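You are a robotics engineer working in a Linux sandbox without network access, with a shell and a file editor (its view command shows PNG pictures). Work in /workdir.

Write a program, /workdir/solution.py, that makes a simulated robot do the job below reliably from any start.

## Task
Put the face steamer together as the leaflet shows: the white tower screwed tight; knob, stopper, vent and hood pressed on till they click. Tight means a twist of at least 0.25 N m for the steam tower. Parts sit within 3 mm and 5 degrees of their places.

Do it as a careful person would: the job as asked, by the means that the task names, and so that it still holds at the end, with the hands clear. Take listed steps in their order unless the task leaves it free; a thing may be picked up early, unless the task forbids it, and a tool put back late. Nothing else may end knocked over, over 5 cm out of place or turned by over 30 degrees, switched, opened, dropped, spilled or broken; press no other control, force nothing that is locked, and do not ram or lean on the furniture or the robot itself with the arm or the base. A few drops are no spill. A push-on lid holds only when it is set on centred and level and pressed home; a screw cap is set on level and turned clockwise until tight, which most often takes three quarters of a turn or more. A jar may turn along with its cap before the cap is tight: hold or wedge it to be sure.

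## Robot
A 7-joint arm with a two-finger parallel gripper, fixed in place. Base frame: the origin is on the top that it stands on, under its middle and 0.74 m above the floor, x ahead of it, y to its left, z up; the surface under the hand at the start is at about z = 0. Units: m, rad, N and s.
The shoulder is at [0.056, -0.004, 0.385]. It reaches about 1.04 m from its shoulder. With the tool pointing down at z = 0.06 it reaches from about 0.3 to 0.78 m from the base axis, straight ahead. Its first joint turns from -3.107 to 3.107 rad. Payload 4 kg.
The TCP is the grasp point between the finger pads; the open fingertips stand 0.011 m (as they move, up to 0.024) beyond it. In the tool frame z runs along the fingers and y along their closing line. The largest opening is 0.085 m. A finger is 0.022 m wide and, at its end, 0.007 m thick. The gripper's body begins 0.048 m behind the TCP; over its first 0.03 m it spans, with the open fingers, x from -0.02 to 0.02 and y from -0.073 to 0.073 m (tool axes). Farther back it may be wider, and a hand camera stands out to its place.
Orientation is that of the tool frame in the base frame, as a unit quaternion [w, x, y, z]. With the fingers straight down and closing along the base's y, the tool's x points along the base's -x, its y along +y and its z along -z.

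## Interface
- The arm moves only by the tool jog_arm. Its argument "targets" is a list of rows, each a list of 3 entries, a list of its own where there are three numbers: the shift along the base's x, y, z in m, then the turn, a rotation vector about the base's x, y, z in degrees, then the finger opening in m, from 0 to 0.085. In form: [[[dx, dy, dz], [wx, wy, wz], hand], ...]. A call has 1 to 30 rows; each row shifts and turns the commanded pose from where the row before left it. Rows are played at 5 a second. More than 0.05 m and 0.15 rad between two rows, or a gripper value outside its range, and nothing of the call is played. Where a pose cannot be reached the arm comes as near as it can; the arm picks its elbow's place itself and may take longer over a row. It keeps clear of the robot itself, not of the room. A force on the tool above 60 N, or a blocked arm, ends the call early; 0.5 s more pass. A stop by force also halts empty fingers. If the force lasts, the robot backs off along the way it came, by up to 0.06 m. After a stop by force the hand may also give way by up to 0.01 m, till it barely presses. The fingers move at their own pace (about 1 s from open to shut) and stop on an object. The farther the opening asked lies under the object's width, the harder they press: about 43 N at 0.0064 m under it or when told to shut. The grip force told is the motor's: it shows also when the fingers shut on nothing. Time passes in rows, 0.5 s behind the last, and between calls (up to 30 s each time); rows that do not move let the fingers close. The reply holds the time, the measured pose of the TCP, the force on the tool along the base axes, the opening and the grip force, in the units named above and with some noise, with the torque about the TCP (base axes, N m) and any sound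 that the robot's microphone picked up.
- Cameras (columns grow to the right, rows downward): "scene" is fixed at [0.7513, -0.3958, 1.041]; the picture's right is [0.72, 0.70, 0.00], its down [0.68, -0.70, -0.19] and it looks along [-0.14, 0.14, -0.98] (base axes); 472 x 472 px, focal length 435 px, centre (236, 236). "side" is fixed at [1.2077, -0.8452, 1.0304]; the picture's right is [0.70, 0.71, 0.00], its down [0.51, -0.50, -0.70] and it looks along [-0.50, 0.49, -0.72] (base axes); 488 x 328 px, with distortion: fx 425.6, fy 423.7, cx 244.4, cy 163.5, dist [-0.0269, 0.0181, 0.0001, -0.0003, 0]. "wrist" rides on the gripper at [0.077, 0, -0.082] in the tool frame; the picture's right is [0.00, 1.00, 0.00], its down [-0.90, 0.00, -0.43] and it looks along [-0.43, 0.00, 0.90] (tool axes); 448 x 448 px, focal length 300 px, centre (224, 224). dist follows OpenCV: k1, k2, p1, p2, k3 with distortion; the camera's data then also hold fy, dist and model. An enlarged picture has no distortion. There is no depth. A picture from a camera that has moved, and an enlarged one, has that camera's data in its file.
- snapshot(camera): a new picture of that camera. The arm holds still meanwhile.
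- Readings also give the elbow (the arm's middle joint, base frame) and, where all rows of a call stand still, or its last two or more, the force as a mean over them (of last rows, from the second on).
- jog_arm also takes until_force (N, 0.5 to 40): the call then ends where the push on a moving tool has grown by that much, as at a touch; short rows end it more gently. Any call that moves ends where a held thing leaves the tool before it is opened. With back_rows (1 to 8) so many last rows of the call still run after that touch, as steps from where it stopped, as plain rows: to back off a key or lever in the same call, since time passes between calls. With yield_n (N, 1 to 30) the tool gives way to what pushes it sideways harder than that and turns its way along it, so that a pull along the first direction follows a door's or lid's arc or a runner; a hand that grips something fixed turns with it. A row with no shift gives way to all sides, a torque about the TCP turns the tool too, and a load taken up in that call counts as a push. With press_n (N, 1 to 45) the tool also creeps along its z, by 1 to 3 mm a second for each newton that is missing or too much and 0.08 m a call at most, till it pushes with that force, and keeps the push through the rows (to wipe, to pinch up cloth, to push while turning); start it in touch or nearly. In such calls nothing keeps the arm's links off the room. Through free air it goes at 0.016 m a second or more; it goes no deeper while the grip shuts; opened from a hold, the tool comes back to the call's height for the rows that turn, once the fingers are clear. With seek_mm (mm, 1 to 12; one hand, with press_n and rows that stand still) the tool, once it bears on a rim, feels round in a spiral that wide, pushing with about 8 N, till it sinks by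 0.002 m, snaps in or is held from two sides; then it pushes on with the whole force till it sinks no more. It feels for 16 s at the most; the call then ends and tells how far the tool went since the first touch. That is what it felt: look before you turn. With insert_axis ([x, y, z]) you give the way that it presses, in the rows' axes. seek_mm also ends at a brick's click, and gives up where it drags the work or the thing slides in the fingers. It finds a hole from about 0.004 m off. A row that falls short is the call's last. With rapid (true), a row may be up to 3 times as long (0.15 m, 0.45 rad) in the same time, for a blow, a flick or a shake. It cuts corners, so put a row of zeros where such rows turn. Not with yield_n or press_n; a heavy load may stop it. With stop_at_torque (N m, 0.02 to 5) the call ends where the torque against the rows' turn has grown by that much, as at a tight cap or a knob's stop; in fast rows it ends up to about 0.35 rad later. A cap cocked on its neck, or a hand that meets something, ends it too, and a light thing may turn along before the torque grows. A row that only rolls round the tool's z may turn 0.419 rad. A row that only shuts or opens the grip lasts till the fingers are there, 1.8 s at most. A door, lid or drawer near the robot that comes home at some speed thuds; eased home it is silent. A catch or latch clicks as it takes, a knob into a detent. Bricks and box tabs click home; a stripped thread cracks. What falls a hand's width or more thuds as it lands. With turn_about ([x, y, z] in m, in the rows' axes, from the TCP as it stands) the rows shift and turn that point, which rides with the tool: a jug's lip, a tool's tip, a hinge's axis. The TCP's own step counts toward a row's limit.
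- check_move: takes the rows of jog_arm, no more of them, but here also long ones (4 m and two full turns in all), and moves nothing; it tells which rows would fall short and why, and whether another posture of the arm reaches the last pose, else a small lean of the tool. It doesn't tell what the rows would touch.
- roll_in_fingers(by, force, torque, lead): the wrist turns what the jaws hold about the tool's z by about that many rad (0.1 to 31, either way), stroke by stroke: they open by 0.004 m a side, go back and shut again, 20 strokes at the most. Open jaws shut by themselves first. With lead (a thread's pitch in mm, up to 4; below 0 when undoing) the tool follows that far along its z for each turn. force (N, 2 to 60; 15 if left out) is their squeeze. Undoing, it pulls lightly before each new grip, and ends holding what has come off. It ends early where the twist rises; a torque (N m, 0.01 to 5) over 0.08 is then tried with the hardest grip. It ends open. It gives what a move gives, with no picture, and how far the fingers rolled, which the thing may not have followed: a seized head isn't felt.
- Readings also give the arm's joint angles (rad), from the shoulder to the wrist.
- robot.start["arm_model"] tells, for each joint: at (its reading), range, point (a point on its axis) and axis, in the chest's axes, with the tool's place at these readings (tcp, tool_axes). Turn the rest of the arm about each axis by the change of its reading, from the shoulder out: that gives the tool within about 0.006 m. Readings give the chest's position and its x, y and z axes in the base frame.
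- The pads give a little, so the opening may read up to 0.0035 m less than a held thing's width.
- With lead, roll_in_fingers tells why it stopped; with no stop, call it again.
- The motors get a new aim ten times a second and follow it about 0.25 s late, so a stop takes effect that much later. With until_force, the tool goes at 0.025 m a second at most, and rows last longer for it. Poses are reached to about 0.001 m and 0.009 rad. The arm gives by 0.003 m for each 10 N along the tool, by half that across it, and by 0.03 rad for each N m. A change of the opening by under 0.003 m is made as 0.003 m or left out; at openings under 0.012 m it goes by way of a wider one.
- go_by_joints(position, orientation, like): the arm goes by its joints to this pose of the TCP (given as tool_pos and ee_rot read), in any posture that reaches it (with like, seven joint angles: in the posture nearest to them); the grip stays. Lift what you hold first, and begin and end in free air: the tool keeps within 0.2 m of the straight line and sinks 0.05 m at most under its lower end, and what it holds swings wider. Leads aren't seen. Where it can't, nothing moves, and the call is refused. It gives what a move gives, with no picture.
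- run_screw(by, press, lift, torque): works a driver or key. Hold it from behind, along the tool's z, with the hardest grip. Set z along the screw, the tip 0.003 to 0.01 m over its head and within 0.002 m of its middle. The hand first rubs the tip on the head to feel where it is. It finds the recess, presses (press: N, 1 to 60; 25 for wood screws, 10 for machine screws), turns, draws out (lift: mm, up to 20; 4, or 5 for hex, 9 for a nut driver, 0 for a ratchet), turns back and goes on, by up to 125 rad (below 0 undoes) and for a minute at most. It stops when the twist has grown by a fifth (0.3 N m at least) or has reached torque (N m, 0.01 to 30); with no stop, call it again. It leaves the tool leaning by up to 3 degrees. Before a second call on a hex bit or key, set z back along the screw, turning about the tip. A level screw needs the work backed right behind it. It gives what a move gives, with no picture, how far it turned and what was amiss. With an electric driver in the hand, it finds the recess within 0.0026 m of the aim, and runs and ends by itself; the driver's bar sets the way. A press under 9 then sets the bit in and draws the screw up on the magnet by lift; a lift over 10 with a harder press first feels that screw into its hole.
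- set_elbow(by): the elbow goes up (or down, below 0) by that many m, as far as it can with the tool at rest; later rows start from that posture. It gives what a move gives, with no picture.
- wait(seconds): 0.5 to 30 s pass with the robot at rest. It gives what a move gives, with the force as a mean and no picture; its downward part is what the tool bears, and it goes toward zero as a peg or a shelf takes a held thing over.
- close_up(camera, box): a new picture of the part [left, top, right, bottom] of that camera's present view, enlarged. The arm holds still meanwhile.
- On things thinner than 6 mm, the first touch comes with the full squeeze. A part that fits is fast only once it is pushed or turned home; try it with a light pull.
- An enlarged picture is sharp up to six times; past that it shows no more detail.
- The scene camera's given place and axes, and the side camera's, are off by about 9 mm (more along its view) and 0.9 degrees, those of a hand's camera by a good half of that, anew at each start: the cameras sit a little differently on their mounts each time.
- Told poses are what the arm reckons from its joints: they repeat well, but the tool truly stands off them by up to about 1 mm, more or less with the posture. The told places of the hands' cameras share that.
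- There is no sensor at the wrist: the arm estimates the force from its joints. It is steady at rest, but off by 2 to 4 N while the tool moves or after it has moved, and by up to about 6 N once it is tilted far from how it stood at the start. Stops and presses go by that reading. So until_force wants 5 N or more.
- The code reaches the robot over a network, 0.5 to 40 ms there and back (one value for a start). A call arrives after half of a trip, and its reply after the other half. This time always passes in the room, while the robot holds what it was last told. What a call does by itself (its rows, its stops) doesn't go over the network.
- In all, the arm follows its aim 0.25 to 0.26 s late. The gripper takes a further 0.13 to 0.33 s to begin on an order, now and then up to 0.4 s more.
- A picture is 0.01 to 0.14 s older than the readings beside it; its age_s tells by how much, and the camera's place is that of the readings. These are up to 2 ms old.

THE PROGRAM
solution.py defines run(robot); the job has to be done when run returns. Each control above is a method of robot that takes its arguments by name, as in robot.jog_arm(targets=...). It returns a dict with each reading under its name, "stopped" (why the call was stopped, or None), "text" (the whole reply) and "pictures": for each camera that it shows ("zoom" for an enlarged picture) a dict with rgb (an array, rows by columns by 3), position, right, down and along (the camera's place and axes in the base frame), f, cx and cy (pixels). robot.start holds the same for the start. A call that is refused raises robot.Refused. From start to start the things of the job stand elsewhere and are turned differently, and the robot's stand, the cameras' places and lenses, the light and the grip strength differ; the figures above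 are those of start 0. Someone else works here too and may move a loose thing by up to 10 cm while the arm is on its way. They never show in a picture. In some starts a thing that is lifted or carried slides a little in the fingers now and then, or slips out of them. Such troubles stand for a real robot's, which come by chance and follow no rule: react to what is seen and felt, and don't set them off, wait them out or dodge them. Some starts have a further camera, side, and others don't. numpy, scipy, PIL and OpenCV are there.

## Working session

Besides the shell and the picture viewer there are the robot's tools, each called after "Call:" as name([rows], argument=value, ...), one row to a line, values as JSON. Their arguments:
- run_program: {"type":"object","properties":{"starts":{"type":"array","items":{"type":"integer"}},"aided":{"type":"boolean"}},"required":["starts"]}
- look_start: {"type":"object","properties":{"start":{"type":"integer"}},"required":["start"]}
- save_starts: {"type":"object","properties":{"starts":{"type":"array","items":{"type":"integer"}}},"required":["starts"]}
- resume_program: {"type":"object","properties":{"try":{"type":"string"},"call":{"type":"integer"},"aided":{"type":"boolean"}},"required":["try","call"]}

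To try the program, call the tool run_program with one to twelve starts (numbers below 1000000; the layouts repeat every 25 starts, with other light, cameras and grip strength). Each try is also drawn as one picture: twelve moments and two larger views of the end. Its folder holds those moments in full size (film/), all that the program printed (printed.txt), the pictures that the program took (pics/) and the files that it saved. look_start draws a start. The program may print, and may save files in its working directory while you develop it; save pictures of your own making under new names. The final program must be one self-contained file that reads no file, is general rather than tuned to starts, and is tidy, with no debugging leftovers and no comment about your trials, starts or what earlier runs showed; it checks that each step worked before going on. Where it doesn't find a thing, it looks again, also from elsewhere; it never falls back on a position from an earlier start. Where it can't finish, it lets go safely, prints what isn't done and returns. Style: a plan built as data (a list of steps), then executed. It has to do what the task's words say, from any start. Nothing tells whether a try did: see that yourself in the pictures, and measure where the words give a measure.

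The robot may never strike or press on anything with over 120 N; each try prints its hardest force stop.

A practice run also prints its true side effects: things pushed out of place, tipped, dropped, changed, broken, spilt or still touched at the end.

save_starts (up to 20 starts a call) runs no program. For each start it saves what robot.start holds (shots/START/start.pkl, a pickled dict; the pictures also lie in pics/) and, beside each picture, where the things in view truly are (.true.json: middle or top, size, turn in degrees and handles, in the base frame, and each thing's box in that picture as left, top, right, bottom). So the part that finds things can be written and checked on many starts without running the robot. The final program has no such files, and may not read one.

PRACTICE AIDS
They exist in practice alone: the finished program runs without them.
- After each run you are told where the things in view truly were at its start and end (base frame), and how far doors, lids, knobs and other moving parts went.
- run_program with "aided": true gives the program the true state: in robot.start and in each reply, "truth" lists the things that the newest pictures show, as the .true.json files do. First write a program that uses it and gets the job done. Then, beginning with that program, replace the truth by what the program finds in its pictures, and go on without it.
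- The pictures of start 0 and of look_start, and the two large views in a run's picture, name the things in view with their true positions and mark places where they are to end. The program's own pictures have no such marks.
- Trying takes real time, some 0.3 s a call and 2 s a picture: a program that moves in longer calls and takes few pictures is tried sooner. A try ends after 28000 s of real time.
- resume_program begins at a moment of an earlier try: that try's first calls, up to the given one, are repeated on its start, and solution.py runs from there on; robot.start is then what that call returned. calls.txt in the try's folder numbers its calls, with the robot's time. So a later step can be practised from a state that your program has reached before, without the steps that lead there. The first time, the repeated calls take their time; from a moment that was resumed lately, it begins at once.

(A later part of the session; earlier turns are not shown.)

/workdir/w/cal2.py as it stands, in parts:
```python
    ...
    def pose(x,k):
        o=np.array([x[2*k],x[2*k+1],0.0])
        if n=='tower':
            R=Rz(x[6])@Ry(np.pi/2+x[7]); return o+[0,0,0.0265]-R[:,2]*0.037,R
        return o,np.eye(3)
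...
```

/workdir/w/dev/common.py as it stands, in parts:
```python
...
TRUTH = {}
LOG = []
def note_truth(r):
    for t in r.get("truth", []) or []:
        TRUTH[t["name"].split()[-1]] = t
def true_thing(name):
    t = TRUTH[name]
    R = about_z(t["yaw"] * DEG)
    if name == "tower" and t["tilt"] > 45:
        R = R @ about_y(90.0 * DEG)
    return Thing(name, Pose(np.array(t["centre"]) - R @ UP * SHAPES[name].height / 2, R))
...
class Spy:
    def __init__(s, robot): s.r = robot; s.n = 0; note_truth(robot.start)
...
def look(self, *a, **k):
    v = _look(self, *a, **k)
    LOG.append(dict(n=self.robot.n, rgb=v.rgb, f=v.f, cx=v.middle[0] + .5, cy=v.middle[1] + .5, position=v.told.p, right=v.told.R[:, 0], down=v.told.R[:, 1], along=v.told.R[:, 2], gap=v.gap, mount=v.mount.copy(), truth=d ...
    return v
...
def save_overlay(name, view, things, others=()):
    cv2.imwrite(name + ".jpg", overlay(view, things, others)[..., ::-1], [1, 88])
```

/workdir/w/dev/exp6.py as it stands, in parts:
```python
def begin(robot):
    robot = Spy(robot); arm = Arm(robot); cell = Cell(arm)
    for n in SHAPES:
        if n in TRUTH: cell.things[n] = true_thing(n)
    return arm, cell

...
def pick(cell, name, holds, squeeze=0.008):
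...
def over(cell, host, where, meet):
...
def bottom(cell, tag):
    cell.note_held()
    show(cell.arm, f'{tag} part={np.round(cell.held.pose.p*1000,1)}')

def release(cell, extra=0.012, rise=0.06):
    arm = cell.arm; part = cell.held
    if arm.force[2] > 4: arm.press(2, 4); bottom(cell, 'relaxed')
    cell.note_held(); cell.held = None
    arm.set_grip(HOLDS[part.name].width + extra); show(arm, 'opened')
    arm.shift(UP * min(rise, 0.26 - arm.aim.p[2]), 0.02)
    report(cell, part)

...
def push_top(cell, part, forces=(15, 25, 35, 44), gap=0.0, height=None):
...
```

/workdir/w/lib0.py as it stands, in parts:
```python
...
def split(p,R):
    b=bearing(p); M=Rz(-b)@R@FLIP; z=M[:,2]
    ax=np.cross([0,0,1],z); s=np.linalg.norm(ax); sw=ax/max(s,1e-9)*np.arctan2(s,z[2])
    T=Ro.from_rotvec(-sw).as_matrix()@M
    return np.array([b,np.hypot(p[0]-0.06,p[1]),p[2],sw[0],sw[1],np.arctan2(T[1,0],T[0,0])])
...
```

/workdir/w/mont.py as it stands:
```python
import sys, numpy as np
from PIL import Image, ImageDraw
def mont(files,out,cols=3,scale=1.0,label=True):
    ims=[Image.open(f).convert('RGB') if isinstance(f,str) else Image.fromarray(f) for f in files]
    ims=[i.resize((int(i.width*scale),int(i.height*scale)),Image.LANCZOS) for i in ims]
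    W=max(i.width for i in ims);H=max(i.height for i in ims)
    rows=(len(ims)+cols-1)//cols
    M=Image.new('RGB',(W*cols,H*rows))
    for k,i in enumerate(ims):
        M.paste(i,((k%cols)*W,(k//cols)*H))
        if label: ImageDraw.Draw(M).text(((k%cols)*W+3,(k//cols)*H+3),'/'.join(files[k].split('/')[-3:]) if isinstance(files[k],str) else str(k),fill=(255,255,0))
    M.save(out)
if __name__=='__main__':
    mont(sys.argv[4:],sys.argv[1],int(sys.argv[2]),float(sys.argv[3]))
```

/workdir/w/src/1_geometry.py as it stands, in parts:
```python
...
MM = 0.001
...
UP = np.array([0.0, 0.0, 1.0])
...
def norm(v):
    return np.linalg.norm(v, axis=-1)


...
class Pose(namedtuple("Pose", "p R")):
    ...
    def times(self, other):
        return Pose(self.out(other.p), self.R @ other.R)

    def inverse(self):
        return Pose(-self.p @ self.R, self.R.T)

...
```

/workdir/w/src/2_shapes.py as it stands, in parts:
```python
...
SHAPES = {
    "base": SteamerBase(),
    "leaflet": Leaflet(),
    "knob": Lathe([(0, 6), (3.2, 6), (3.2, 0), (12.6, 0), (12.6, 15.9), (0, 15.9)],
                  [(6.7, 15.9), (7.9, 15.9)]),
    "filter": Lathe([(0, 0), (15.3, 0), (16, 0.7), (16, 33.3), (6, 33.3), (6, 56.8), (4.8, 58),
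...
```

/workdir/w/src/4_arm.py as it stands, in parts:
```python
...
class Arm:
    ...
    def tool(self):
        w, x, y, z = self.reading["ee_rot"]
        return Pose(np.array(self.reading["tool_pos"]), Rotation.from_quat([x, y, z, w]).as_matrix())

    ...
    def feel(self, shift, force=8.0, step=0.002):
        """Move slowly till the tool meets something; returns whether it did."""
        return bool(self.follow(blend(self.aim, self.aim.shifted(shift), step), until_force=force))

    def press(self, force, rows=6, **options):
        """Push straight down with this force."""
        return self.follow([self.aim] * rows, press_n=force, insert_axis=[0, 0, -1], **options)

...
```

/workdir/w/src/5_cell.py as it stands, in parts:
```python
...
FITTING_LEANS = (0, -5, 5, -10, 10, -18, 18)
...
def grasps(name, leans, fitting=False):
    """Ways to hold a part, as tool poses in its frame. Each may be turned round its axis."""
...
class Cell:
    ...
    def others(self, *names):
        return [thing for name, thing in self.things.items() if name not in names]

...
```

```bash
cd /workdir; cat w/src/5_cell.py; cat w/dev/common.py w/dev/exp6.py w/dev/exp7.py
```

```text
# ------------------------------------------------------------------------------------- planning

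Grasp = namedtuple("Grasp", "tool cost")
Reach = namedtuple("Reach", "tool grasp gap rise")
FITTING_LEANS = (0, -5, 5, -10, 10, -18, 18)
ANY_LEANS = FITTING_LEANS + tuple(s * a for a in (30, 45, 60, 72, 90, 110, 135, 160) for s in (1, -1))


def grasps(name, leans, fitting=False):
    """Ways to hold a part, as tool poses in its frame. Each may be turned round its axis."""
    hold = HOLDS[name]
    low = hold.fitting if fitting else hold.low
    for lean, depth, side in itertools.product(np.multiply(leans, DEG), (0.01, 0.004),
                                               (1, -1) if hold.offset else (1,)):
        inset = 0.011 * abs(np.sin(lean)) + depth * abs(np.cos(lean))
        height = low + inset if np.cos(lean) > -0.01 else hold.high - inset
        if hold.low - 0.003 <= height <= hold.high + 0.003:
            R = tool_axes(0, lean)
            pad = np.array([0, side * hold.offset, height])
            yield Grasp(Pose(pad - R[:, 2] * (fingertip(hold.width) - depth), R), 0.3 * (depth < 0.01))


def spun(pose, angle):
    """A round part's pose, turned about its own axis."""
    return Pose(pose.p, pose.R @ about_z(angle))


def spins(pose):
    """The turns about a part's axis at which the jaws close level."""
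    if abs(pose.R[2, 2]) > 0.95:
        return np.arange(0, 360, 15) * DEG
    return np.arctan2(pose.R[2, 1], pose.R[2, 0]) + np.array([0, np.pi])


def strain(tool):
    """How awkward a pose is for the arm; infinite where it is out of reach."""
    joints = posture(tool)
    if joints is None:
        return np.inf
    lean = np.arccos(-tool.R[2, 2].clip(-1, 1))
    sideways = abs(tool.R[:, 2] @ about_z(bearing(tool.p))[:, 1])
    return lean + 2 * sideways + 0.12 * joints[6] ** 2 + max(0, 0.55 - joints[3]) + max(0, joints[3] - 2.35)


def viewpoint(target, heading, lean, distance):
    """The tool pose whose camera looks at a point from this far."""
    R = tool_axes(heading, lean)
    return Pose(target - R @ (CAMERA.R[:, 2] * distance + CAMERA.p), R)


class Cell:
    """What is known to stand where, and moves that keep clear of it."""

    def __init__(self, arm):
        self.arm, self.things = arm, {}
        self.held = self.in_hand = None

    def others(self, *names):
        return [thing for name, thing in self.things.items() if name not in names]

    def distance(self, points, ignore=(), table=True):
        """How far each point is from the table, the robot's foot and the things, up to 4 cm."""
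        column = np.maximum(norm((points - SHOULDER)[:, :2]) - 0.06, points[:, 2] - 0.46)
        distance = np.minimum(np.minimum(column, box_distance(points, *STAND)), 0.04)
        for thing in self.others(*ignore):
            near = (norm(points - thing.centre) < thing.shape.size + 0.04) | (thing.name == "leaflet")
            if near.any():
                distance[near] = np.minimum(distance[near], thing.distance(points[near]))
        return np.minimum(distance, points[:, 2]) if table else distance

    def room(self, tool, gap, ignore=()):
        """The room to spare round the hand and the forearm at a pose; below 0 it won't do."""
        joints = posture(tool)
        if joints is None:
            return -1.0
        points, on_finger = hand_skin(round(gap / MM))
        hand = self.distance(tool.out(points), ignore) - np.where(on_finger, 0.001, 0.006)
        elbow = SHOULDER + about_z(joints[0]) @ about_y(joints[1]) @ UP * UPPER_ARM
        forearm = np.linspace(tool.p - WRIST_TO_TCP * tool.R[:, 2], elbow, 8)
        shell = (forearm[:, None] + 0.05 * np.vstack([np.eye(3), -np.eye(3)])).reshape(-1, 3)
        return min(hand.min(), self.distance(shell).min() - 0.01)

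    def reaches(self, name, pose, holds, ignore=()):
        """Ways to bring the open hand down on a part at this pose, with their costs, best first."""
        shape, width = SHAPES[name], HOLDS[name].width
        top = pose.out(shape.skin)[:, 2].max()
        poses = [(spun(pose, angle).times(grasp.tool), grasp) for grasp in holds for angle in spins(pose)]
        waiting = [(strain(tool) + grasp.cost, index) for index, (tool, grasp) in enumerate(poses)]
        waiting, ready = sorted(entry for entry in waiting if np.isfinite(entry[0])), []
        for cost, index in waiting + [(np.inf, None)]:
            while ready and ready[0][0] <= cost:
                yield heapq.heappop(ready)[::2]
            if index is None:
                return
            tool, grasp = poses[index]
            rise = max(0.035, top + 0.015 - tool.out(hand_skin(round(width / MM))[0])[:, 2].min())
            for extra, penalty in ((0.018, 0), (0.01, 0.4)):
                gap = min(OPEN, width + extra)
                room = self.room(tool, width, ignore + (name,))
                for lift in np.linspace(0, rise, 4):
                    if room >= 0:
                        room = min(room, self.room(tool.shifted(UP * lift), gap, ignore))
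                if room >= 0:
                    total = cost + penalty + 200 * max(0, 0.005 - room)
                    heapq.heappush(ready, (total, 2 * index + (penalty > 0), Reach(tool, grasp, gap, rise)))

    def best_reach(self, name, pose, holds, ignore=()):
        return next(self.reaches(name, pose, holds, ignore), (np.inf, None))

    def room_in_transit(self, tool):
        ignore = [self.held.name] if self.held else []
        room = self.room(tool, max(self.arm.gap, self.arm.grip), ignore)
        if self.held:
            skin = tool.times(self.in_hand).out(self.held.shape.skin[::3])
            room = min(room, self.distance(skin, ignore).min())
        return room

    def route(self, goal):
        """Poses that lead up, round and down to the goal, clear of everything; or None."""
        start, end = to_polar(self.arm.aim), to_polar(goal)
        ends = min(self.room_in_transit(self.arm.aim), self.room_in_transit(goal))
        heights = np.arange(max(start[2], end[2]), 0.42, 0.025)
        routes = [([start, end], np.clip(ends - 0.002, 0.012, 0.025))]
        for wanted, radius, height in itertools.product((0.025, 0.01), (None, 0.4, 0.3, 0.55), heights):
            first, last = (np.r_[polar[:2], height, polar[3:]] for polar in (start, end))
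            detour = [np.r_[polar[0], radius, polar[2:]] for polar in (first, last) if radius]
            routes.append(([start, first] + detour + [last, end], wanted))
        for corners, wanted in routes:
            legs = [sweep(a, b) for a, b in zip(corners, corners[1:])]
            across, upright = (legs, []) if len(legs) == 1 else (legs[1:-1], [legs[0], legs[-1]])
            if all(self.room_in_transit(pose) >= need for group, need in ((across, wanted), (upright, min(0, ends)))
                   for leg in group for pose in leg):
                return [pose for leg in legs for pose in leg]
        return None

    def travel(self, goal):
        poses = self.route(goal)
        if poses is None:
            raise Setback("there is no clear way for the arm")
        for first in range(0, len(poses), 12):
            self.arm.move(poses[first:first + 12])
            self.arm.raise_elbow()
        self.note_held()

    def note_held(self):
        if self.held:
            self.held.pose = self.arm.tool.times(self.in_hand)


import pickle, time
TRUTH = {}
LOG = []
def note_truth(r):
    for t in r.get("truth", []) or []:
        TRUTH[t["name"].split()[-1]] = t
def true_thing(name):
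    t = TRUTH[name]
    R = about_z(t["yaw"] * DEG)
    if name == "tower" and t["tilt"] > 45:
        R = R @ about_y(90.0 * DEG)
    return Thing(name, Pose(np.array(t["centre"]) - R @ UP * SHAPES[name].height / 2, R))
_call = Arm.call
STD = ('time_s','tool_pos','ee_rot','contact_force','wrist_torque','finger_gap','grip_force','joint','elbow','chest','stops so far')
def show(arm, tag=''):
    l = arm.reading
    print(f"{tag} t{l['time_s']} p{np.round(np.array(l['tool_pos'])*1000,1)} F{l['contact_force']} M{l['wrist_torque']} gap{l['finger_gap']} {l['grip_force']} {(l['stopped'] or '')[:50]}", [x[:60] for x in l['text'].split('\n') if not x.startswith(STD + ('stopped', 'hardest', 'mean'))] or '')
_look = Arm.look
class Spy:
    def __init__(s, robot): s.r = robot; s.n = 0; note_truth(robot.start)
    def __getattr__(s, k):
        v = getattr(s.r, k)
        if k in ("start", "Refused"): return v
        def f(**a):
            r = v(**a); s.n += 1; note_truth(r)
            rows = a.get('targets'); d = np.round(np.sum([x[0] for x in rows], 0) * 1000, 1) if rows else ''
            o = {x: y for x, y in a.items() if x not in ('targets', 'like', 'box')}
            extra = [x[:110] for x in r['text'].split('\n') if not x.startswith(STD)] if k not in ('snapshot', 'close_up') else ''
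            with open('trace.txt', 'a') as fh:
                fh.write(f"{s.n} {k} {len(rows) if rows else ''} {d} {round(rows[-1][2],4) if rows else ''} {o or ''} | t{r.get('time_s')} p{np.round(np.array(r.get('tool_pos',0))*1000,1)} F{r.get('contact_force')} M{r.get('wrist_torque')} g{r.get('finger_gap')} {r.get('grip_force')} q{np.round(r.get('joint angles',0),2)} {extra}\n")
            return r
        return f
def look(self, *a, **k):
    v = _look(self, *a, **k)
    LOG.append(dict(n=self.robot.n, rgb=v.rgb, f=v.f, cx=v.middle[0] + .5, cy=v.middle[1] + .5, position=v.told.p, right=v.told.R[:, 0], down=v.told.R[:, 1], along=v.told.R[:, 2], gap=v.gap, mount=v.mount.copy(), truth=dict(TRUTH)))
    return v
Arm.look = look
def overlay(view, things, others=()):
    S = 2
    im = cv2.resize(view.rgb, None, fx=S, fy=S, interpolation=cv2.INTER_CUBIC)
    for t in things:
        pts, _, _ = view.edges(t, list(others), 300)
        for u, v in view.project(pts):
            cv2.circle(im, (int((u + .5) * S * 16 - 8), int((v + .5) * S * 16 - 8)), 14, (255, 0, 0), -1, cv2.LINE_AA, 4)
    return im
def save_overlay(name, view, things, others=()):
    cv2.imwrite(name + ".jpg", overlay(view, things, others)[..., ::-1], [1, 88])

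def begin(robot):
    robot = Spy(robot); arm = Arm(robot); cell = Cell(arm)
    for n in SHAPES:
        if n in TRUTH: cell.things[n] = true_thing(n)
    return arm, cell

def home(cell):
    arm = cell.arm; base = cell.things['base']
    arm.shift(UP * (0.26 - arm.tool.p[2]))
    arm.move(blend(arm.aim, Pose(np.r_[base.pose.p[:2], 0.24], arm.aim.R)))
    a = to_polar(arm.aim); q7 = arm.reading['joint angles'][6]; a[5] = q7 + wrap(a[5] - q7)
    arm.move(sweep(a, np.r_[a[:5], np.clip(a[5], -2.2, 2.2)]))

def moved(cell):
    out = []
    for n, t in list(cell.things.items()):
        if t is not cell.held and n in TRUTH and norm((t.centre - TRUTH[n]['centre'])[:2]) > 0.012:
            print('MOVED', n); t.pose = true_thing(n).pose; out.append(n)
    return out

def pick(cell, name, holds, squeeze=0.008):
    arm = cell.arm; part = cell.things[name]; hold = HOLDS[name]
    while True:
        cost, reach = cell.best_reach(name, part.pose, holds)
        arm.grip = reach.gap; tool = reach.tool
        cell.travel(tool.shifted(UP * reach.rise))
        v = arm.look(at=part.centre, size=part.shape.size * 1.5); p0 = part.pose
        if name in moved(cell): continue
        refine(part, [v], cell.others(), ON_TABLE if part.tilt > 1 else freedom((10, 10, 0)), COARSE + FINE)
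        print(name, 'seen', np.round((part.pose.p - p0.p) * 1000, 1), np.round(edge_match(part, v, cell.others()), 2))
        save_overlay(name + '_a', v, [part], cell.others())
        tool = part.pose.times(p0.inverse()).times(tool)
        arm.move(blend(arm.aim, tool, 0.02)); arm.trim(tool, 0.001)
        arm.look(at=part.centre, size=part.shape.size * 1.5)
        if name in moved(cell): arm.shift(UP * reach.rise); continue
        break
    arm.set_grip(hold.width - squeeze); arm.follow([arm.aim] * 2); show(arm, name + ' closed')
    v = arm.look(at=part.centre, size=part.shape.size * 1.5); p0 = part.pose.p
    refine(part, [v], cell.others(), freedom((10, 10, 0)), COARSE[1:] + FINE)
    print(name, 'gripped', np.round((part.pose.p - p0) * 1000, 1), np.round(edge_match(part, v, cell.others()), 2), 'in hand', np.round(arm.tool.into(part.pose.p) * 1000, 1))
    save_overlay(name + '_b', v, [part], cell.others())
    cell.held, cell.in_hand = part, arm.tool.inverse().times(part.pose)
    arm.shift(UP * 0.04, 0.02); cell.note_held()

def over(cell, host, where, meet):
    arm = cell.arm; part = cell.held; host = cell.things[host]
    g = Grasp(cell.in_hand.inverse(), 0)
    while True:
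        seat = host.pose.out(where)
        _, reach = cell.best_reach(part.name, Pose(np.r_[seat[:2], meet + 0.012], np.eye(3)), [g], (part.name,))
        cell.travel(reach.tool.shifted(UP * 0.01))
        v = arm.look(at=seat, size=0.09); p0 = host.pose.out(where)
        if host.name in moved(cell): continue
        refine(host, [v], cell.others(), ON_TABLE if host.name == 'base' else freedom((5, 5, 0)), COARSE[1:] + FINE)
        save_overlay(part.name + '_c', v, [part, host], cell.others())
        print('host', np.round((host.pose.out(where) - p0) * 1000, 1), np.round(edge_match(host, v, cell.others()), 2), 'part', np.round(edge_match(part, arm.look(at=part.centre, size=part.shape.size * 1.5), cell.others()), 2), TRUTH[part.name]['centre'], TRUTH[part.name]['tilt'], np.round(part.centre, 4))
        break
    tool = reach.tool.shifted(host.pose.out(where) - p0 - UP * 0.008)
    arm.move(blend(arm.aim, tool, 0.02)); arm.trim(tool); bottom(cell, 'over')

def bottom(cell, tag):
    cell.note_held()
    show(cell.arm, f'{tag} part={np.round(cell.held.pose.p*1000,1)}')

def release(cell, extra=0.012, rise=0.06):
    arm = cell.arm; part = cell.held
    if arm.force[2] > 4: arm.press(2, 4); bottom(cell, 'relaxed')
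    cell.note_held(); cell.held = None
    arm.set_grip(HOLDS[part.name].width + extra); show(arm, 'opened')
    arm.shift(UP * min(rise, 0.26 - arm.aim.p[2]), 0.02)
    report(cell, part)

def report(cell, part):
    v = cell.arm.look(at=part.centre, size=part.shape.size * 1.8)
    T = TRUTH[part.name]
    if T['tilt'] < 20: part.pose = Pose(np.r_[part.pose.p[:2], T['foot_top_z'][0]], np.eye(3))
    save_overlay(part.name + '_d', v, [part], cell.others())
    print('TRUE', part.name, T['centre'], T['foot_top_z'], T['tilt'], T['yaw'], 'base', TRUTH['base']['centre'], TRUTH['base']['yaw'])

def push_top(cell, part, forces=(15, 25, 35, 44), gap=0.0, height=None):
    arm = cell.arm; arm.clicked = False
    top = part.pose.out(UP * (height or part.shape.height))
    arm.set_grip(gap)
    goal = Pose(top + UP * (fingertip(gap) + 0.005), tool_axes(np.arctan2(arm.aim.R[1, 0], arm.aim.R[0, 0])))
    arm.move(blend(arm.aim, Pose(np.r_[goal.p[:2], arm.aim.p[2]], goal.R), 0.02))
    arm.move(blend(arm.aim, goal, 0.02)); arm.feel(-UP * 0.025, 6); show(arm, 'top')
    for f in forces:
        arm.press(f, 6, yield_n=3); show(arm, f'push{f}')
        if arm.clicked: break
    arm.press(2, 4); arm.shift(UP * 0.04)
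    report(cell, part)

def fit(cell, name, host, where, meet, deep, squeeze=0.008):
    cell.arm.clicked = False
    pick(cell, name, list(grasps(name, FITTING_LEANS, True)), squeeze)
    over(cell, host, where, meet)
    cell.arm.feel(-UP * deep, 6); bottom(cell, 'felt')

def run(robot):
    arm, cell = begin(robot); B = SteamerBase
    try:
        home(cell); arm.mounts['wrist'][:] = np.array([3.3, -0.5, -9., 1.3, -7.3, -7.2]) * MM
        fit(cell, 'knob', 'base', B.SHAFT, 0.063, 0.016)
        if cell.held.pose.p[2] > 0.058: arm.press(9, 3, seek_mm=4); bottom(cell, 'seek')
        release(cell, rise=0.03); push_top(cell, cell.things['knob'])
        fit(cell, 'filter', 'base', B.NECK, 0.072, 0.05); release(cell, 0.006)
        fit(cell, 'seal', 'base', B.NECK, 0.080, 0.018); release(cell, 0.006)
    finally:
        pickle.dump(LOG, open('log.pkl', 'wb'))
```

View /workdir/start0/pics/000_scene.png

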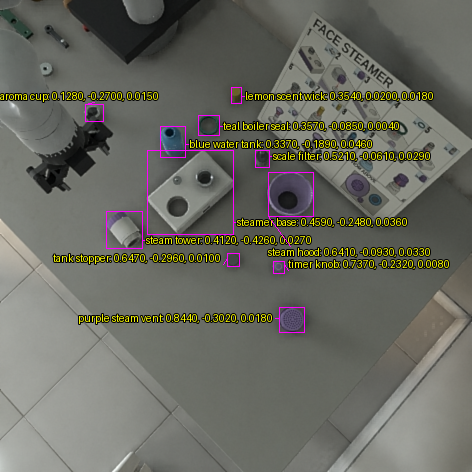

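```bash
cd /workdir; ls runs; ls runs/016_start8; cat runs/016_start8/printed.txt | cut -c1-220; tail -30 runs/016_start8/calls.txt | cut -c1-150; cat shots/8/pics/*scene*.true.json | head -c 2500
```

```text
001_start0
003_start0
004_start8
005_start0
006_start8
007_start8
008_start8
009_start8
010_start8
011_start8
012_start8
013_start8
014_start8
015_start8
016_start8
calls.txt
film
film.png
filter_a.jpg
filter_b.jpg
filter_c.jpg
filter_d.jpg
knob_a.jpg
knob_b.jpg
knob_c.jpg
knob_d.jpg
log.pkl
pics
printed.txt
seal_a.jpg
seal_b.jpg
solution.py
trace.txt
knob seen [-0.  -0.5  0. ] [0.81 0.81]
knob closed t16.1 p[297.9  66.   27.2] F[2.0, -1.0, -0.6] M[0.15, 0.2, -0.01] gap0.026 55.8  
knob gripped [ 0.2 -0.7  0. ] [0.61 0.63] in hand [ 1.7  0.  27.1]
host [-0.2 -0.6 -0. ] [0.69 0.62] part [0.5 0.7] [0.501, 0.132, 0.093] 0 [0.5001 0.1322 0.0925]
over part=[500.1 130.7  67.1] t20.7 p[500.8 131.   94.2] F[0.1, -0.2, -0.3] M[-0.02, -0.04, 0.13] gap0.026 55.0  
felt part=[500.4 131.6  60.8] t22.5 p[501.1 131.9  87.9] F[0.1, 0.2, -1.2] M[0.0, 0.01, -0.02] gap0.026 55.0 stopped in row 6: the force on the tool changed by 
seek part=[498.1 130.1  55.1] t39.8 p[498.6 130.5  82.3] F[3.7, -3.0, 8.0] M[-0.04, 0.29, 0.0] gap0.026 55.1  ['the tool went since the first touch: [-0.0023, -0.0011, 0.0]']
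relaxed part=[498.1 130.1  55.2] t41.1 p[498.6 130.5  82.4] F[5.5, -2.4, 1.6] M[-0.02, 0.25, 0.0] gap0.026 54.6  
opened t42.7 p[498.6 130.1  82.4] F[1.6, 0.1, -1.4] M[-0.01, 0.35, -0.03] gap0.0376 0.1  
TRUE knob [0.499, 0.13, 0.063] [0.055, 0.071] 0 15.0 base [0.531, 0.11, 0.036] -134.0
top t48.9 p[499.3 130.2  95. ] F[1.9, 0.3, 0.7] M[0.01, 0.32, 0.14] gap0.0 45.5 stopped in row 5: the force on the tool changed by 
push15 t50.6 p[499.7 130.4  94.6] F[-0.6, 0.1, 14.3] M[0.02, 0.39, 0.09] gap0.0 46.8  
push25 t52.3 p[499.3 130.5  93.6] F[-0.4, -0.8, 23.7] M[-0.08, 0.51, 0.06] gap0.0 46.7  ['heard: snap']
TRUE knob [0.499, 0.13, 0.062] [0.054, 0.07] 0 15.0 base [0.531, 0.11, 0.036] -134.0
MOVED knob
filter seen [-0.1  0.3  0. ] [0.79 0.56]
filter closed t61.0 p[755.5 122.9  66.6] F[0.2, -0.9, -1.5] M[0.11, 0.01, 0.02] gap0.0117 36.7  
filter gripped [ 0.1 -0.7  0. ] [0.79 0.39] in hand [ 0.9  0.4 66.6]
MOVED knob
host [-1.9 -0.1  0. ] [0.83 0.47] part [0.74 0.39] [0.567, 0.134, 0.122] 1 [0.5662 0.1338 0.1223]
over part=[564.9 133.8  75.9] t66.2 p[565.  134.2 142.5] F[1.6, 0.7, -0.9] M[-0.04, 0.2, -0.02] gap0.0117 37.3  
felt part=[565.1 134.   68.2] t68.1 p[565.2 134.4 134.8] F[1.3, 0.7, -0.5] M[-0.09, 0.12, 0.09] gap0.0117 36.5 stopped in row 7: the force on the tool changed by 
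opened t69.2 p[564.4 134.6 135.1] F[0.9, 0.5, 0.1] M[-0.06, 0.11, 0.05] gap0.0185 0.1  
TRUE filter [0.566, 0.134, 0.097] [0.068, 0.127] 0 59.0 base [0.531, 0.11, 0.036] -134.0
seal seen [-0.8 -0.1  0. ] [0.78 1.22]
seal closed t77.1 p[576.3 447.   27.7] F[1.0, -0.7, -0.4] M[0.05, 0.2, 0.09] gap0.0084 56.5  
seal gripped [-1.  -1.1  0. ] [0.8  0.97] in hand [-0.9 23.5 27.6]
Traceback (most recent call last):
  File "solution.py", line 1005, in run
    fit(cell, 'seal', 'base', B.NECK, 0.080, 0.018); release(cell, 0.006)
    ~~~^^^^^^^^^^^^^^^^^^^^^^^^^^^^^^^^^^^^^^^^^^^^
  File "solution.py", line 994, in fit
    over(cell, host, where, meet)
    ~~~~^^^^^^^^^^^^^^^^^^^^^^^^^
  File "solution.py", line 949, in over
    cell.travel(reach.tool.shifted(UP * 0.01))
                ^^^^^^^^^^
AttributeError: 'NoneType' object has no attribute 'tool'
29 52.3 s jog_arm
30 53.6 s jog_arm
31 54.5 s jog_arm
32 54.5 s close_up
33 56.8 s jog_arm
34 56.8 s close_up
35 57.8 s jog_arm
36 58.5 s jog_arm
37 58.5 s close_up
38 60.0 s jog_arm
39 61.0 s jog_arm
40 61.0 s close_up
41 62.0 s jog_arm
42 64.6 s jog_arm
43 64.6 s close_up
44 64.8 s close_up
45 65.5 s jog_arm
46 66.2 s jog_arm
47 68.1 s jog_arm
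48 69.2 s jog_arm
49 70.5 s jog_arm
50 70.5 s close_up
51 73.6 s jog_arm
52 73.6 s close_up
53 74.7 s jog_arm
54 74.7 s close_up
55 76.2 s jog_arm
56 77.1 s jog_arm
57 77.1 s close_up
58 78.2 s jog_arm
{"time_s": 0.0, "things": [{"name": "steamer base", "centre": [0.532, 0.111, 0.036], "size": [0.184, 0.112, 0.072], "yaw": -135.0, "tilt": 0, "foot_top_z": [0.0, 0.072], "box": [139, 179, 215, 256]}, {"name": "scale filter", "centre": [0.756, 0.123, 0.029], "size": [0.032, 0.032, 0.058], "yaw": 51.0, "tilt": 0, "foot_top_z": [0.0, 0.058], "box": [88, 223, 103, 238]}, {"name": "teal boiler seal", "centre": [0.594, 0.431, 0.004], "size": [0.054, 0.054, 0.008], "yaw": 135.0, "tilt": 0, "foot_top_z": [0.0, 0.008], "box": [151, 330, 173, 353]}, {"name": "aroma cup", "centre": [0.589, 0.309, 0.015], "size": [0.04, 0.04, 0.03], "yaw": 42.0, "tilt": 0, "foot_top_z": [0.0, 0.03], "box": [153, 284, 169, 300]}, {"name": "lemon scent wick", "centre": [0.675, 0.121, 0.018], "size": [0.025, 0.025, 0.036], "yaw": -15.0, "tilt": 0, "foot_top_z": [0.0, 0.036], "box": [120, 220, 132, 233]}, {"name": "blue water tank", "centre": [0.345, -0.03, 0.046], "size": [0.05, 0.05, 0.092], "yaw": -35.0, "tilt": 0, "foot_top_z": [0.0, 0.092], "box": [233, 148, 251, 176]}, {"name": "timer knob", "centre": [0.297, 0.067, 0.008], "size": [0.026, 0.026, 0.016], "yaw": 9.0, "tilt": 0, "foot_top_z": [0.0, 0.016], "box": [257, 192, 267, 202]}, {"name": "steam tower", "centre": [0.667, 0.229, 0.027], "size": [0.054, 0.054, 0.074], "yaw": -103.0, "tilt": 91, "foot_top_z": [-0.001, 0.054], "box": [116, 248, 141, 281]}, {"name": "purple steam vent", "centre": [0.582, -0.001, 0.018], "size": [0.058, 0.058, 0.035], "yaw": -63.0, "tilt": 0, "foot_top_z": [0.0, 0.035], "box": [148, 172, 170, 194]}, {"name": "steam hood",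 "centre": [0.401, 0.267, 0.033], "size": [0.106, 0.106, 0.066], "yaw": 41.0, "tilt": 0, "foot_top_z": [0.0, 0.066], "box": [211, 245, 253, 287]}, {"name": "tank stopper", "centre": [0.322, -0.176, 0.01], "size": [0.03, 0.03, 0.02], "yaw": 154.0, "tilt": 0, "foot_top_z": [0.0, 0.02], "box": [239, 116, 249, 127]}, {"name": "steamer leaflet", "centre": [0.576, -0.251, 0.133], "size": [0.42, 0.193, 0.265], "yaw": -131.0, "tilt": 0, "foot_top_z": [0.0, 0.265], "box": [62, 2, 224, 177]}]}
```

```bash
cd /workdir; cat w/build.py; cat > w/dev/exp8.py <<'E'

def run(robot):
    arm, cell = begin(robot); B = SteamerBase
    try:
        arm.mounts['wrist'][:] = np.array([3.3, -0.5, -9., 1.3, -7.3, -7.2]) * MM
        arm.grip = 0.004
        arm.look()
        f = true_thing('filter'); cell.things['filter'] = f; cell.held = f; cell.in_hand = arm.tool.inverse().times(f.pose)
        bottom(cell, 'start')
        for force in (5, 8, 12, 20, 30):
            arm.press(force, 8, yield_n=2); bottom(cell, f'press{force}')
        arm.look(); print(TRUTH['filter'], TRUTH['base'])
        release(cell, 0.006)
    finally:
        pickle.dump(LOG, open('log.pkl', 'wb'))
E
python3 w/build.py w/dev/common.py w/dev/exp6.py w/dev/exp8.py; ls w/*.png w/*.jpg 2>/dev/null | head -50
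```

```text
"""python3 w/build.py [extra dev files...] : concatenates src into solution.py"""
import sys, glob
parts=sorted(glob.glob('/workdir/w/src/*.py'))
args=sys.argv[1:]
out='/workdir/solution.py'
if args and args[0].startswith('-o'): out=args.pop(0)[2:]
open(out,'w').write(''.join(open(p).read() for p in parts+args))
w/a.png
w/b.png
```

Call:
resume_program(try="016_start8", call=47, aided=true)

```text
start 8: the program crashed; ended at 68 s after 0 calls; force stops 0; side effects: steamer filter is still touched; picture: runs/017_start8/film.png
truly, at the start (base frame, m): steamer base middle [0.532, 0.111, 0.036], turned -135.0 degrees; scale filter middle [0.756, 0.123, 0.029], turned 51.0 degrees; teal boiler seal middle [0.594, 0.431, 0.004], turned 135.0 degrees; aroma cup middle [0.589, 0.309, 0.015], turned 42.0 degrees; lemon scent wick middle [0.675, 0.121, 0.018], turned -15.0 degrees; blue water tank middle [0.345, -0.03, 0.046], turned -35.0 degrees; timer knob middle [0.297, 0.067, 0.008], turned 9.0 degrees; steam tower middle [0.667, 0.229, 0.027], turned -103.0 degrees; purple steam vent middle [0.582, -0.001, 0.018], turned -63.0 degrees; steam hood middle [0.401, 0.267, 0.033], turned 41.0 degrees; tank stopper middle [0.322, -0.176, 0.01], turned 154.0 degrees; steamer leaflet middle [0.576, -0.251, 0.133], turned -131.0 degrees
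truly, at the end (base frame, m): steamer base middle [0.531, 0.11, 0.036], turned -134.0 degrees; scale filter middle [0.566, 0.134, 0.097], turned 59.0 degrees; teal boiler seal middle [0.594, 0.431, 0.004], turned 135.0 degrees; aroma cup middle [0.589, 0.309, 0.015], turned 42.0 degrees; lemon scent wick middle [0.675, 0.121, 0.018], turned -15.0 degrees; blue water tank middle [0.345, -0.03, 0.046], turned -35.0 degrees; timer knob middle [0.499, 0.13, 0.062], turned 15.0 degrees; steam tower middle [0.667, 0.229, 0.027], turned -103.0 degrees; purple steam vent middle [0.582, -0.001, 0.018], turned -63.0 degrees; steam hood middle [0.401, 0.267, 0.033], turned 41.0 degrees; tank stopper middle [0.322, -0.176, 0.01], turned 154.0 degrees; steamer leaflet middle [0.576, -0.251, 0.133], turned -131.0 degrees
Traceback (most recent call last):
  File "solution.py", line 998, in run
    arm, cell = begin(robot); B = SteamerBase
                ~~~~~^^^^^^^
  File "solution.py", line 900, in begin
    robot = Spy(robot); arm = Arm(robot); cell = Cell(arm)
                              ~~~^^^^^^^
  File "solution.py", line 600, in __init__
    self.lenses = {name: robot.start["pictures"][name] for name in self.mounts}
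                         ~~~~~~~~~~~~~~~~~~~~~~~^^^^^^
KeyError: 'wrist'
```

```bash
cd /workdir; python3 - <<'E'
import re
p='w/dev/common.py'; s=open(p).read()
s=s.replace("""    def __init__(s, robot): s.r = robot; s.n = 0; note_truth(robot.start)
""","""    def __init__(s, robot):
        s.r = robot; s.n = 0; note_truth(robot.start)
        pics = robot.start.setdefault('pictures', {})
        for c in ('scene', 'wrist'):
            if c not in pics:
                r = robot.snapshot(camera=c); pics[c] = r['pictures'][c]; note_truth(r)
""")
open(p,'w').write(s)
E
python3 w/build.py w/dev/common.py w/dev/exp6.py w/dev/exp8.py
```

```text
(no output)
```

Call:
resume_program(try="016_start8", call=47, aided=true)

```text
start 8: the program crashed; ended at 83 s after 12 calls; force stops 0; side effects: steamer base is still touched; steamer filter is still touched; picture: runs/018_start8/film.png
truly, at the start (base frame, m): steamer base middle [0.532, 0.111, 0.036], turned -135.0 degrees; scale filter middle [0.756, 0.123, 0.029], turned 51.0 degrees; teal boiler seal middle [0.594, 0.431, 0.004], turned 135.0 degrees; aroma cup middle [0.589, 0.309, 0.015], turned 42.0 degrees; lemon scent wick middle [0.675, 0.121, 0.018], turned -15.0 degrees; blue water tank middle [0.345, -0.03, 0.046], turned -35.0 degrees; timer knob middle [0.297, 0.067, 0.008], turned 9.0 degrees; steam tower middle [0.667, 0.229, 0.027], turned -103.0 degrees; purple steam vent middle [0.582, -0.001, 0.018], turned -63.0 degrees; steam hood middle [0.401, 0.267, 0.033], turned 41.0 degrees; tank stopper middle [0.322, -0.176, 0.01], turned 154.0 degrees; steamer leaflet middle [0.576, -0.251, 0.133], turned -131.0 degrees
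truly, at the end (base frame, m): steamer base middle [0.528, 0.11, 0.085], turned -133.0 degrees; scale filter middle [0.561, 0.135, 0.109], turned 60.0 degrees; teal boiler seal middle [0.594, 0.431, 0.004], turned 135.0 degrees; aroma cup middle [0.589, 0.309, 0.015], turned 42.0 degrees; lemon scent wick middle [0.675, 0.121, 0.018], turned -15.0 degrees; blue water tank middle [0.345, -0.03, 0.046], turned -35.0 degrees; timer knob middle [0.494, 0.128, 0.11], turned 16.0 degrees; steam tower middle [0.667, 0.229, 0.027], turned -103.0 degrees; purple steam vent middle [0.582, -0.001, 0.018], turned -63.0 degrees; steam hood middle [0.401, 0.267, 0.033], turned 41.0 degrees; tank stopper middle [0.322, -0.176, 0.01], turned 154.0 degrees; steamer leaflet middle [0.576, -0.251, 0.133], turned -131.0 degrees
start part=[566. 134.  68.] t68.1 p[565.3 134.4 134.9] F[1.3, 0.7, -0.5] M[-0.09, 0.12, 0.09] gap0.0117 36.8 stopped in row 7: the force on the tool changed by 
press5 part=[566.  134.   67.5] t70.2 p[565.2 134.5 134.4] F[0.9, 0.0, 4.7] M[-0.14, 0.08, 0.11] gap0.0117 36.5  
press8 part=[566.2 134.4  64.3] t72.3 p[565.2 134.8 131.2] F[0.3, 1.2, 8.3] M[-0.12, 0.12, 0.1] gap0.0117 36.8  
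press12 part=[566.6 134.4  61. ] t74.5 p[565.6 134.8 127.9] F[0.2, 0.6, 10.1] M[0.04, 0.15, 0.11] gap0.0117 36.6  
press20 part=[566.9 134.5  41.6] t76.6 p[565.9 134.9 108.5] F[-0.7, -1.0, 11.3] M[0.02, 0.08, 0.15] gap0.0117 36.7  
press30 part=[567.5 134.8  24.7] t78.7 p[565.8 134.9  91.6] F[-1.7, -1.3, 25.9] M[0.16, 0.04, 0.13] gap0.0117 36.5  
{'name': 'scale filter', 'centre': [0.566, 0.135, 0.057], 'size': [0.032, 0.032, 0.058], 'yaw': 59.0, 'tilt': 0, 'foot_top_z': [0.028, 0.086]} {'name': 'steamer base', 'centre': [0.531, 0.11, 0.036], 'size': [0.184, 0.112, 0.072], 'yaw': -134.0, 'tilt': 0, 'foot_top_z': [0.0, 0.072]}
relaxed part=[567.4 134.7  24.7] t80.0 p[565.7 134.8  91.6] F[7.6, 1.4, 0.4] M[0.24, -0.2, 0.13] gap0.0117 36.6  
opened t81.6 p[565.9 134.8  91.4] F[1.6, -0.7, 1.2] M[0.38, 0.46, 0.12] gap0.0196 0.2  
Traceback (most recent call last):
  File "solution.py", line 1013, in run
    release(cell, 0.006)
    ~~~~~~~^^^^^^^^^^^^^
  File "solution.py", line 973, in release
    arm.shift(UP * min(rise, 0.26 - arm.aim.p[2]), 0.02)
    ~~~~~~~~~^^^^^^^^^^^^^^^^^^^^^^^^^^^^^^^^^^^^^^^^^^^
  File "solution.py", line 650, in shift
    self.move(blend(self.aim, self.aim.shifted(shift), step))
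    ~~~~~~~~~^^^^^^^^^^^^^^^^^^^^^^^^^^^^^^^^^^^^^^^^^^^^^^^^
  File "solution.py", line 647, in move
    raise Setback(f"the arm did not get where it should ({stopped or 'it fell short'})")
<run_path>.Setback: the arm did not get where it should (it fell short)
```

```bash
cd /workdir; tail -14 runs/018_start8/calls.txt | cut -c1-100; cat >> w/dev/exp6.py <<'E'

def resumed(robot, start=8, held=None, grip=None):
    import json, glob
    arm, cell = begin(robot)
    arm.mounts['wrist'][:] = np.array([3.3, -0.5, -9., 1.3, -7.3, -7.2]) * MM
    for t in FIRST:
        TRUTH.setdefault(t['name'].split()[-1], t)
    for n in SHAPES: cell.things[n] = true_thing(n)
    if held:
        arm.grip = grip; f = cell.things[held]; cell.held = f; cell.in_hand = arm.tool.inverse().times(f.pose)
    return arm, cell

def moved(cell):
    out = []
    for n, t in list(cell.things.items()):
        if t is not cell.held and n in TRUTH and t.pose.p[2] < 0.015 + (n == 'tower') * 0.02 and norm((t.centre - TRUTH[n]['centre'])[:2]) > 0.012:
            print('MOVED', n); t.pose = true_thing(n).pose; out.append(n)
    return out
E
python3 - <<'E'
import json,glob
t=json.load(open(glob.glob('/workdir/shots/8/pics/*scene*.true.json')[0]))['things']
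open('/workdir/w/dev/first8.py','w').write('\nFIRST = '+repr(t)+'\n')
E
cat > w/dev/exp9.py <<'E'

def run(robot):
    arm, cell = resumed(robot, held='filter', grip=0.004); B = SteamerBase
    try:
        arm.feel(-UP * 0.012, 20); bottom(cell, 'deeper')
        release(cell, 0.008, 0.03); push_top(cell, cell.things['filter'], forces=(18, 18, 25))
        pick(cell, 'seal', list(grasps('seal', FITTING_LEANS, True)))
        over(cell, 'base', B.NECK, 0.082)
        arm.feel(-UP * 0.03, 5); bottom(cell, 'felt')
        save_overlay('seal_e', arm.look(at=cell.held.centre, size=0.05), [cell.held, cell.things['base']], cell.others()); print(TRUTH['seal'])
        release(cell, 0.005, 0.03)
    finally:
        pickle.dump(LOG, open('log.pkl', 'wb'))
E
python3 w/build.py w/dev/common.py w/dev/first8.py w/dev/exp6.py w/dev/exp9.py
```

```text
46 66.2 s jog_arm
47 68.1 s jog_arm
48 68.1 s snapshot
49 68.1 s snapshot
50 68.1 s snapshot
51 70.2 s jog_arm
52 72.3 s jog_arm
53 74.5 s jog_arm
54 76.6 s jog_arm
55 78.7 s jog_arm
56 78.7 s snapshot
57 80.0 s jog_arm
58 81.6 s jog_arm
59 82.9 s jog_arm
```

Call:
resume_program(try="016_start8", call=47, aided=true)

```text
start 8: the program ran to its end; ended at 105 s after 38 calls; force stops 0; side effects: none; picture: runs/019_start8/film.png
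truly, at the start (base frame, m): steamer base middle [0.532, 0.111, 0.036], turned -135.0 degrees; scale filter middle [0.756, 0.123, 0.029], turned 51.0 degrees; teal boiler seal middle [0.594, 0.431, 0.004], turned 135.0 degrees; aroma cup middle [0.589, 0.309, 0.015], turned 42.0 degrees; lemon scent wick middle [0.675, 0.121, 0.018], turned -15.0 degrees; blue water tank middle [0.345, -0.03, 0.046], turned -35.0 degrees; timer knob middle [0.297, 0.067, 0.008], turned 9.0 degrees; steam tower middle [0.667, 0.229, 0.027], turned -103.0 degrees; purple steam vent middle [0.582, -0.001, 0.018], turned -63.0 degrees; steam hood middle [0.401, 0.267, 0.033], turned 41.0 degrees; tank stopper middle [0.322, -0.176, 0.01], turned 154.0 degrees; steamer leaflet middle [0.576, -0.251, 0.133], turned -131.0 degrees
truly, at the end (base frame, m): steamer base middle [0.531, 0.11, 0.036], turned -134.0 degrees; scale filter middle [0.566, 0.134, 0.058], turned 60.0 degrees; teal boiler seal middle [0.566, 0.134, 0.074], turned 104.0 degrees; aroma cup middle [0.589, 0.309, 0.015], turned 42.0 degrees; lemon scent wick middle [0.675, 0.121, 0.018], turned -15.0 degrees; blue water tank middle [0.345, -0.03, 0.046], turned -35.0 degrees; timer knob middle [0.499, 0.13, 0.062], turned 15.0 degrees; steam tower middle [0.667, 0.229, 0.027], turned -103.0 degrees; purple steam vent middle [0.582, -0.001, 0.018], turned -63.0 degrees; steam hood middle [0.401, 0.267, 0.033], turned 41.0 degrees; tank stopper middle [0.322, -0.176, 0.01], turned 154.0 degrees; steamer leaflet middle [0.576, -0.251, 0.133], turned -131.0 degrees
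deeper part=[566.5 134.5  62.3] t69.8 p[565.5 134.9 129.2] F[0.5, 0.3, 10.1] M[-0.03, 0.2, 0.11] gap0.0117 36.8  
relaxed part=[566.5 134.5  62.2] t71.1 p[565.5 134.9 129.1] F[3.4, 1.4, 1.2] M[-0.01, 0.09, 0.12] gap0.0117 36.4  
opened t72.2 p[564.3 134.8 127.7] F[1.3, 0.7, -0.3] M[-0.08, 0.15, 0.03] gap0.0205 0.1  
TRUE filter [0.566, 0.135, 0.092] [0.063, 0.121] 0 59.0 base [0.531, 0.11, 0.036] -134.0
top t77.2 p[565.9 133.9 144.4] F[-1.4, -1.1, 1.8] M[0.08, -0.23, 0.21] gap0.0 40.1 stopped in row 5: the force on the tool changed by 
push18 t79.0 p[567.4 134.7 134.8] F[-1.4, -0.8, 10.5] M[0.07, -0.07, 0.14] gap0.0 47.2  
push18 t80.7 p[567.3 134.6 124.3] F[-1.9, -0.5, 11.2] M[0.02, -0.07, 0.07] gap0.0 46.9  
push25 t82.4 p[566.9 134.3 110.3] F[-6.4, -2.4, 23.8] M[0.14, 0.17, 0.11] gap0.0 47.0  
TRUE filter [0.566, 0.135, 0.058] [0.028, 0.087] 2 59.0 base [0.531, 0.11, 0.036] -134.0
seal seen [-0.6 -0.4  0. ] [0.79 1.23]
seal closed t93.1 p[576.9 447.3  27.5] F[-0.7, -1.2, -0.7] M[0.11, -0.1, 0.08] gap0.0084 56.9  
seal gripped [-1.  -0.2  0. ] [0.79 0.97] in hand [-0.9 23.  27.5]
host [-0.7 -0.6  0. ] [0.78 0.42] part [0.61 0.97] [0.565, 0.135, 0.106] 1 [0.5652 0.1349 0.1067]
over part=[565.3 133.7  85.9] t99.7 p[560.4 156.3 113.3] F[0.3, -0.1, -0.4] M[-0.05, 0.09, 0.02] gap0.0084 56.9  
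felt part=[565.3 134.3  68.9] t102.5 p[560.4 156.9  96.3] F[0.0, -1.0, 1.6] M[0.19, -0.02, 0.05] gap0.0084 57.1 stopped in row 11: the force on the tool changed b 
{'name': 'teal boiler seal', 'centre': [0.566, 0.135, 0.073], 'size': [0.054, 0.054, 0.008], 'yaw': 103.0, 'tilt': 1, 'foot_top_z': [0.068, 0.078]}
opened t104.0 p[559.6 158.5  96.7] F[0.9, 2.7, -0.3] M[0.21, 0.02, 0.04] gap0.0128 0.1  
TRUE seal [0.566, 0.134, 0.074] [0.068, 0.08] 3 104.0 base [0.531, 0.11, 0.036] -134.0
```

```bash
cd /workdir/runs/019_start8; python3 ../../w/mont.py ../../w/a.png 3 0.55 filter_d.jpg seal_a.jpg seal_b.jpg seal_c.jpg seal_e.jpg seal_d.jpg; tail -12 trace.txt | cut -c1-200
```

```text
25 jog_arm 3 [ 0.  0. 40.] 0.0  | t94.4 p[577.  446.4  67.2] F[0.7, -0.7, -0.8] M[0.17, 0.1, 0.02] g0.0084 56.3 q[ 0.67  1.27 -0.13  0.74  0.14  1.14  0.02] []
26 jog_arm 12 [ -17.4 -290.    87.3] 0.0  | t97.4 p[559.6 156.5 154.9] F[1.4, 0.1, -1.2] M[0.11, 0.34, 0.03] g0.0084 56.9 q[ 0.27  0.79 -0.05  1.54  0.04  0.82 -0.07] []
27 jog_arm 1 [  0.   0. -25.] 0.0  | t98.1 p[560.3 157.5 130.1] F[0.8, -0.1, 0.2] M[0.06, 0.03, 0.13] g0.0084 56.9 q[ 0.28  0.84 -0.04  1.55  0.05  0.77 -0.07] []
28 close_up    {'camera': 'wrist'} | tNone p0 FNone MNone gNone None q0 
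29 close_up    {'camera': 'wrist'} | tNone p0 FNone MNone gNone None q0 
30 jog_arm 1 [ -0.7  -0.6 -18. ] 0.0  | t99.0 p[559.2 156.4 111.9] F[0.5, -0.1, -0.3] M[0.01, 0.2, 0.1] g0.0084 56.3 q[ 0.28  0.87 -0.04  1.56  0.05  0.73 -0.07] []
31 jog_arm 1 [0.8 0.1 1.1] 0.0  | t99.7 p[560.4 156.3 113.3] F[0.3, -0.1, -0.4] M[-0.05, 0.09, 0.02] g0.0084 56.9 q[ 0.28  0.87 -0.04  1.55  0.05  0.74 -0.07] []
32 jog_arm 16 [  0.   0. -30.] 0.0 {'until_force': 5} | t102.5 p[560.4 156.9  96.3] F[0.0, -1.0, 1.6] M[0.19, -0.02, 0.05] g0.0084 57.1 q[ 0.28  0.9  -0.04  1.56  0.05  0.7  -0.08] ['stopped in row 11
33 close_up    {'camera': 'wrist'} | tNone p0 FNone MNone gNone None q0 
34 jog_arm 1 [0. 0. 0.] 0.0129  | t104.0 p[559.6 158.5  96.7] F[0.9, 2.7, -0.3] M[0.21, 0.02, 0.04] g0.0128 0.1 q[ 0.28  0.89 -0.04  1.56  0.04  0.7  -0.08] ['mean force: [0.42, 1.75, 0.47]']
35 jog_arm 2 [ 0.  0. 30.] 0.0129  | t104.9 p[559.4 156.2 126.3] F[0.7, -0.9, -2.0] M[0.17, 0.13, 0.05] g0.0132 0.2 q[ 0.27  0.84 -0.04  1.55  0.04  0.76 -0.07] []
36 close_up    {'camera': 'wrist'} | tNone p0 FNone MNone gNone None q0 
```

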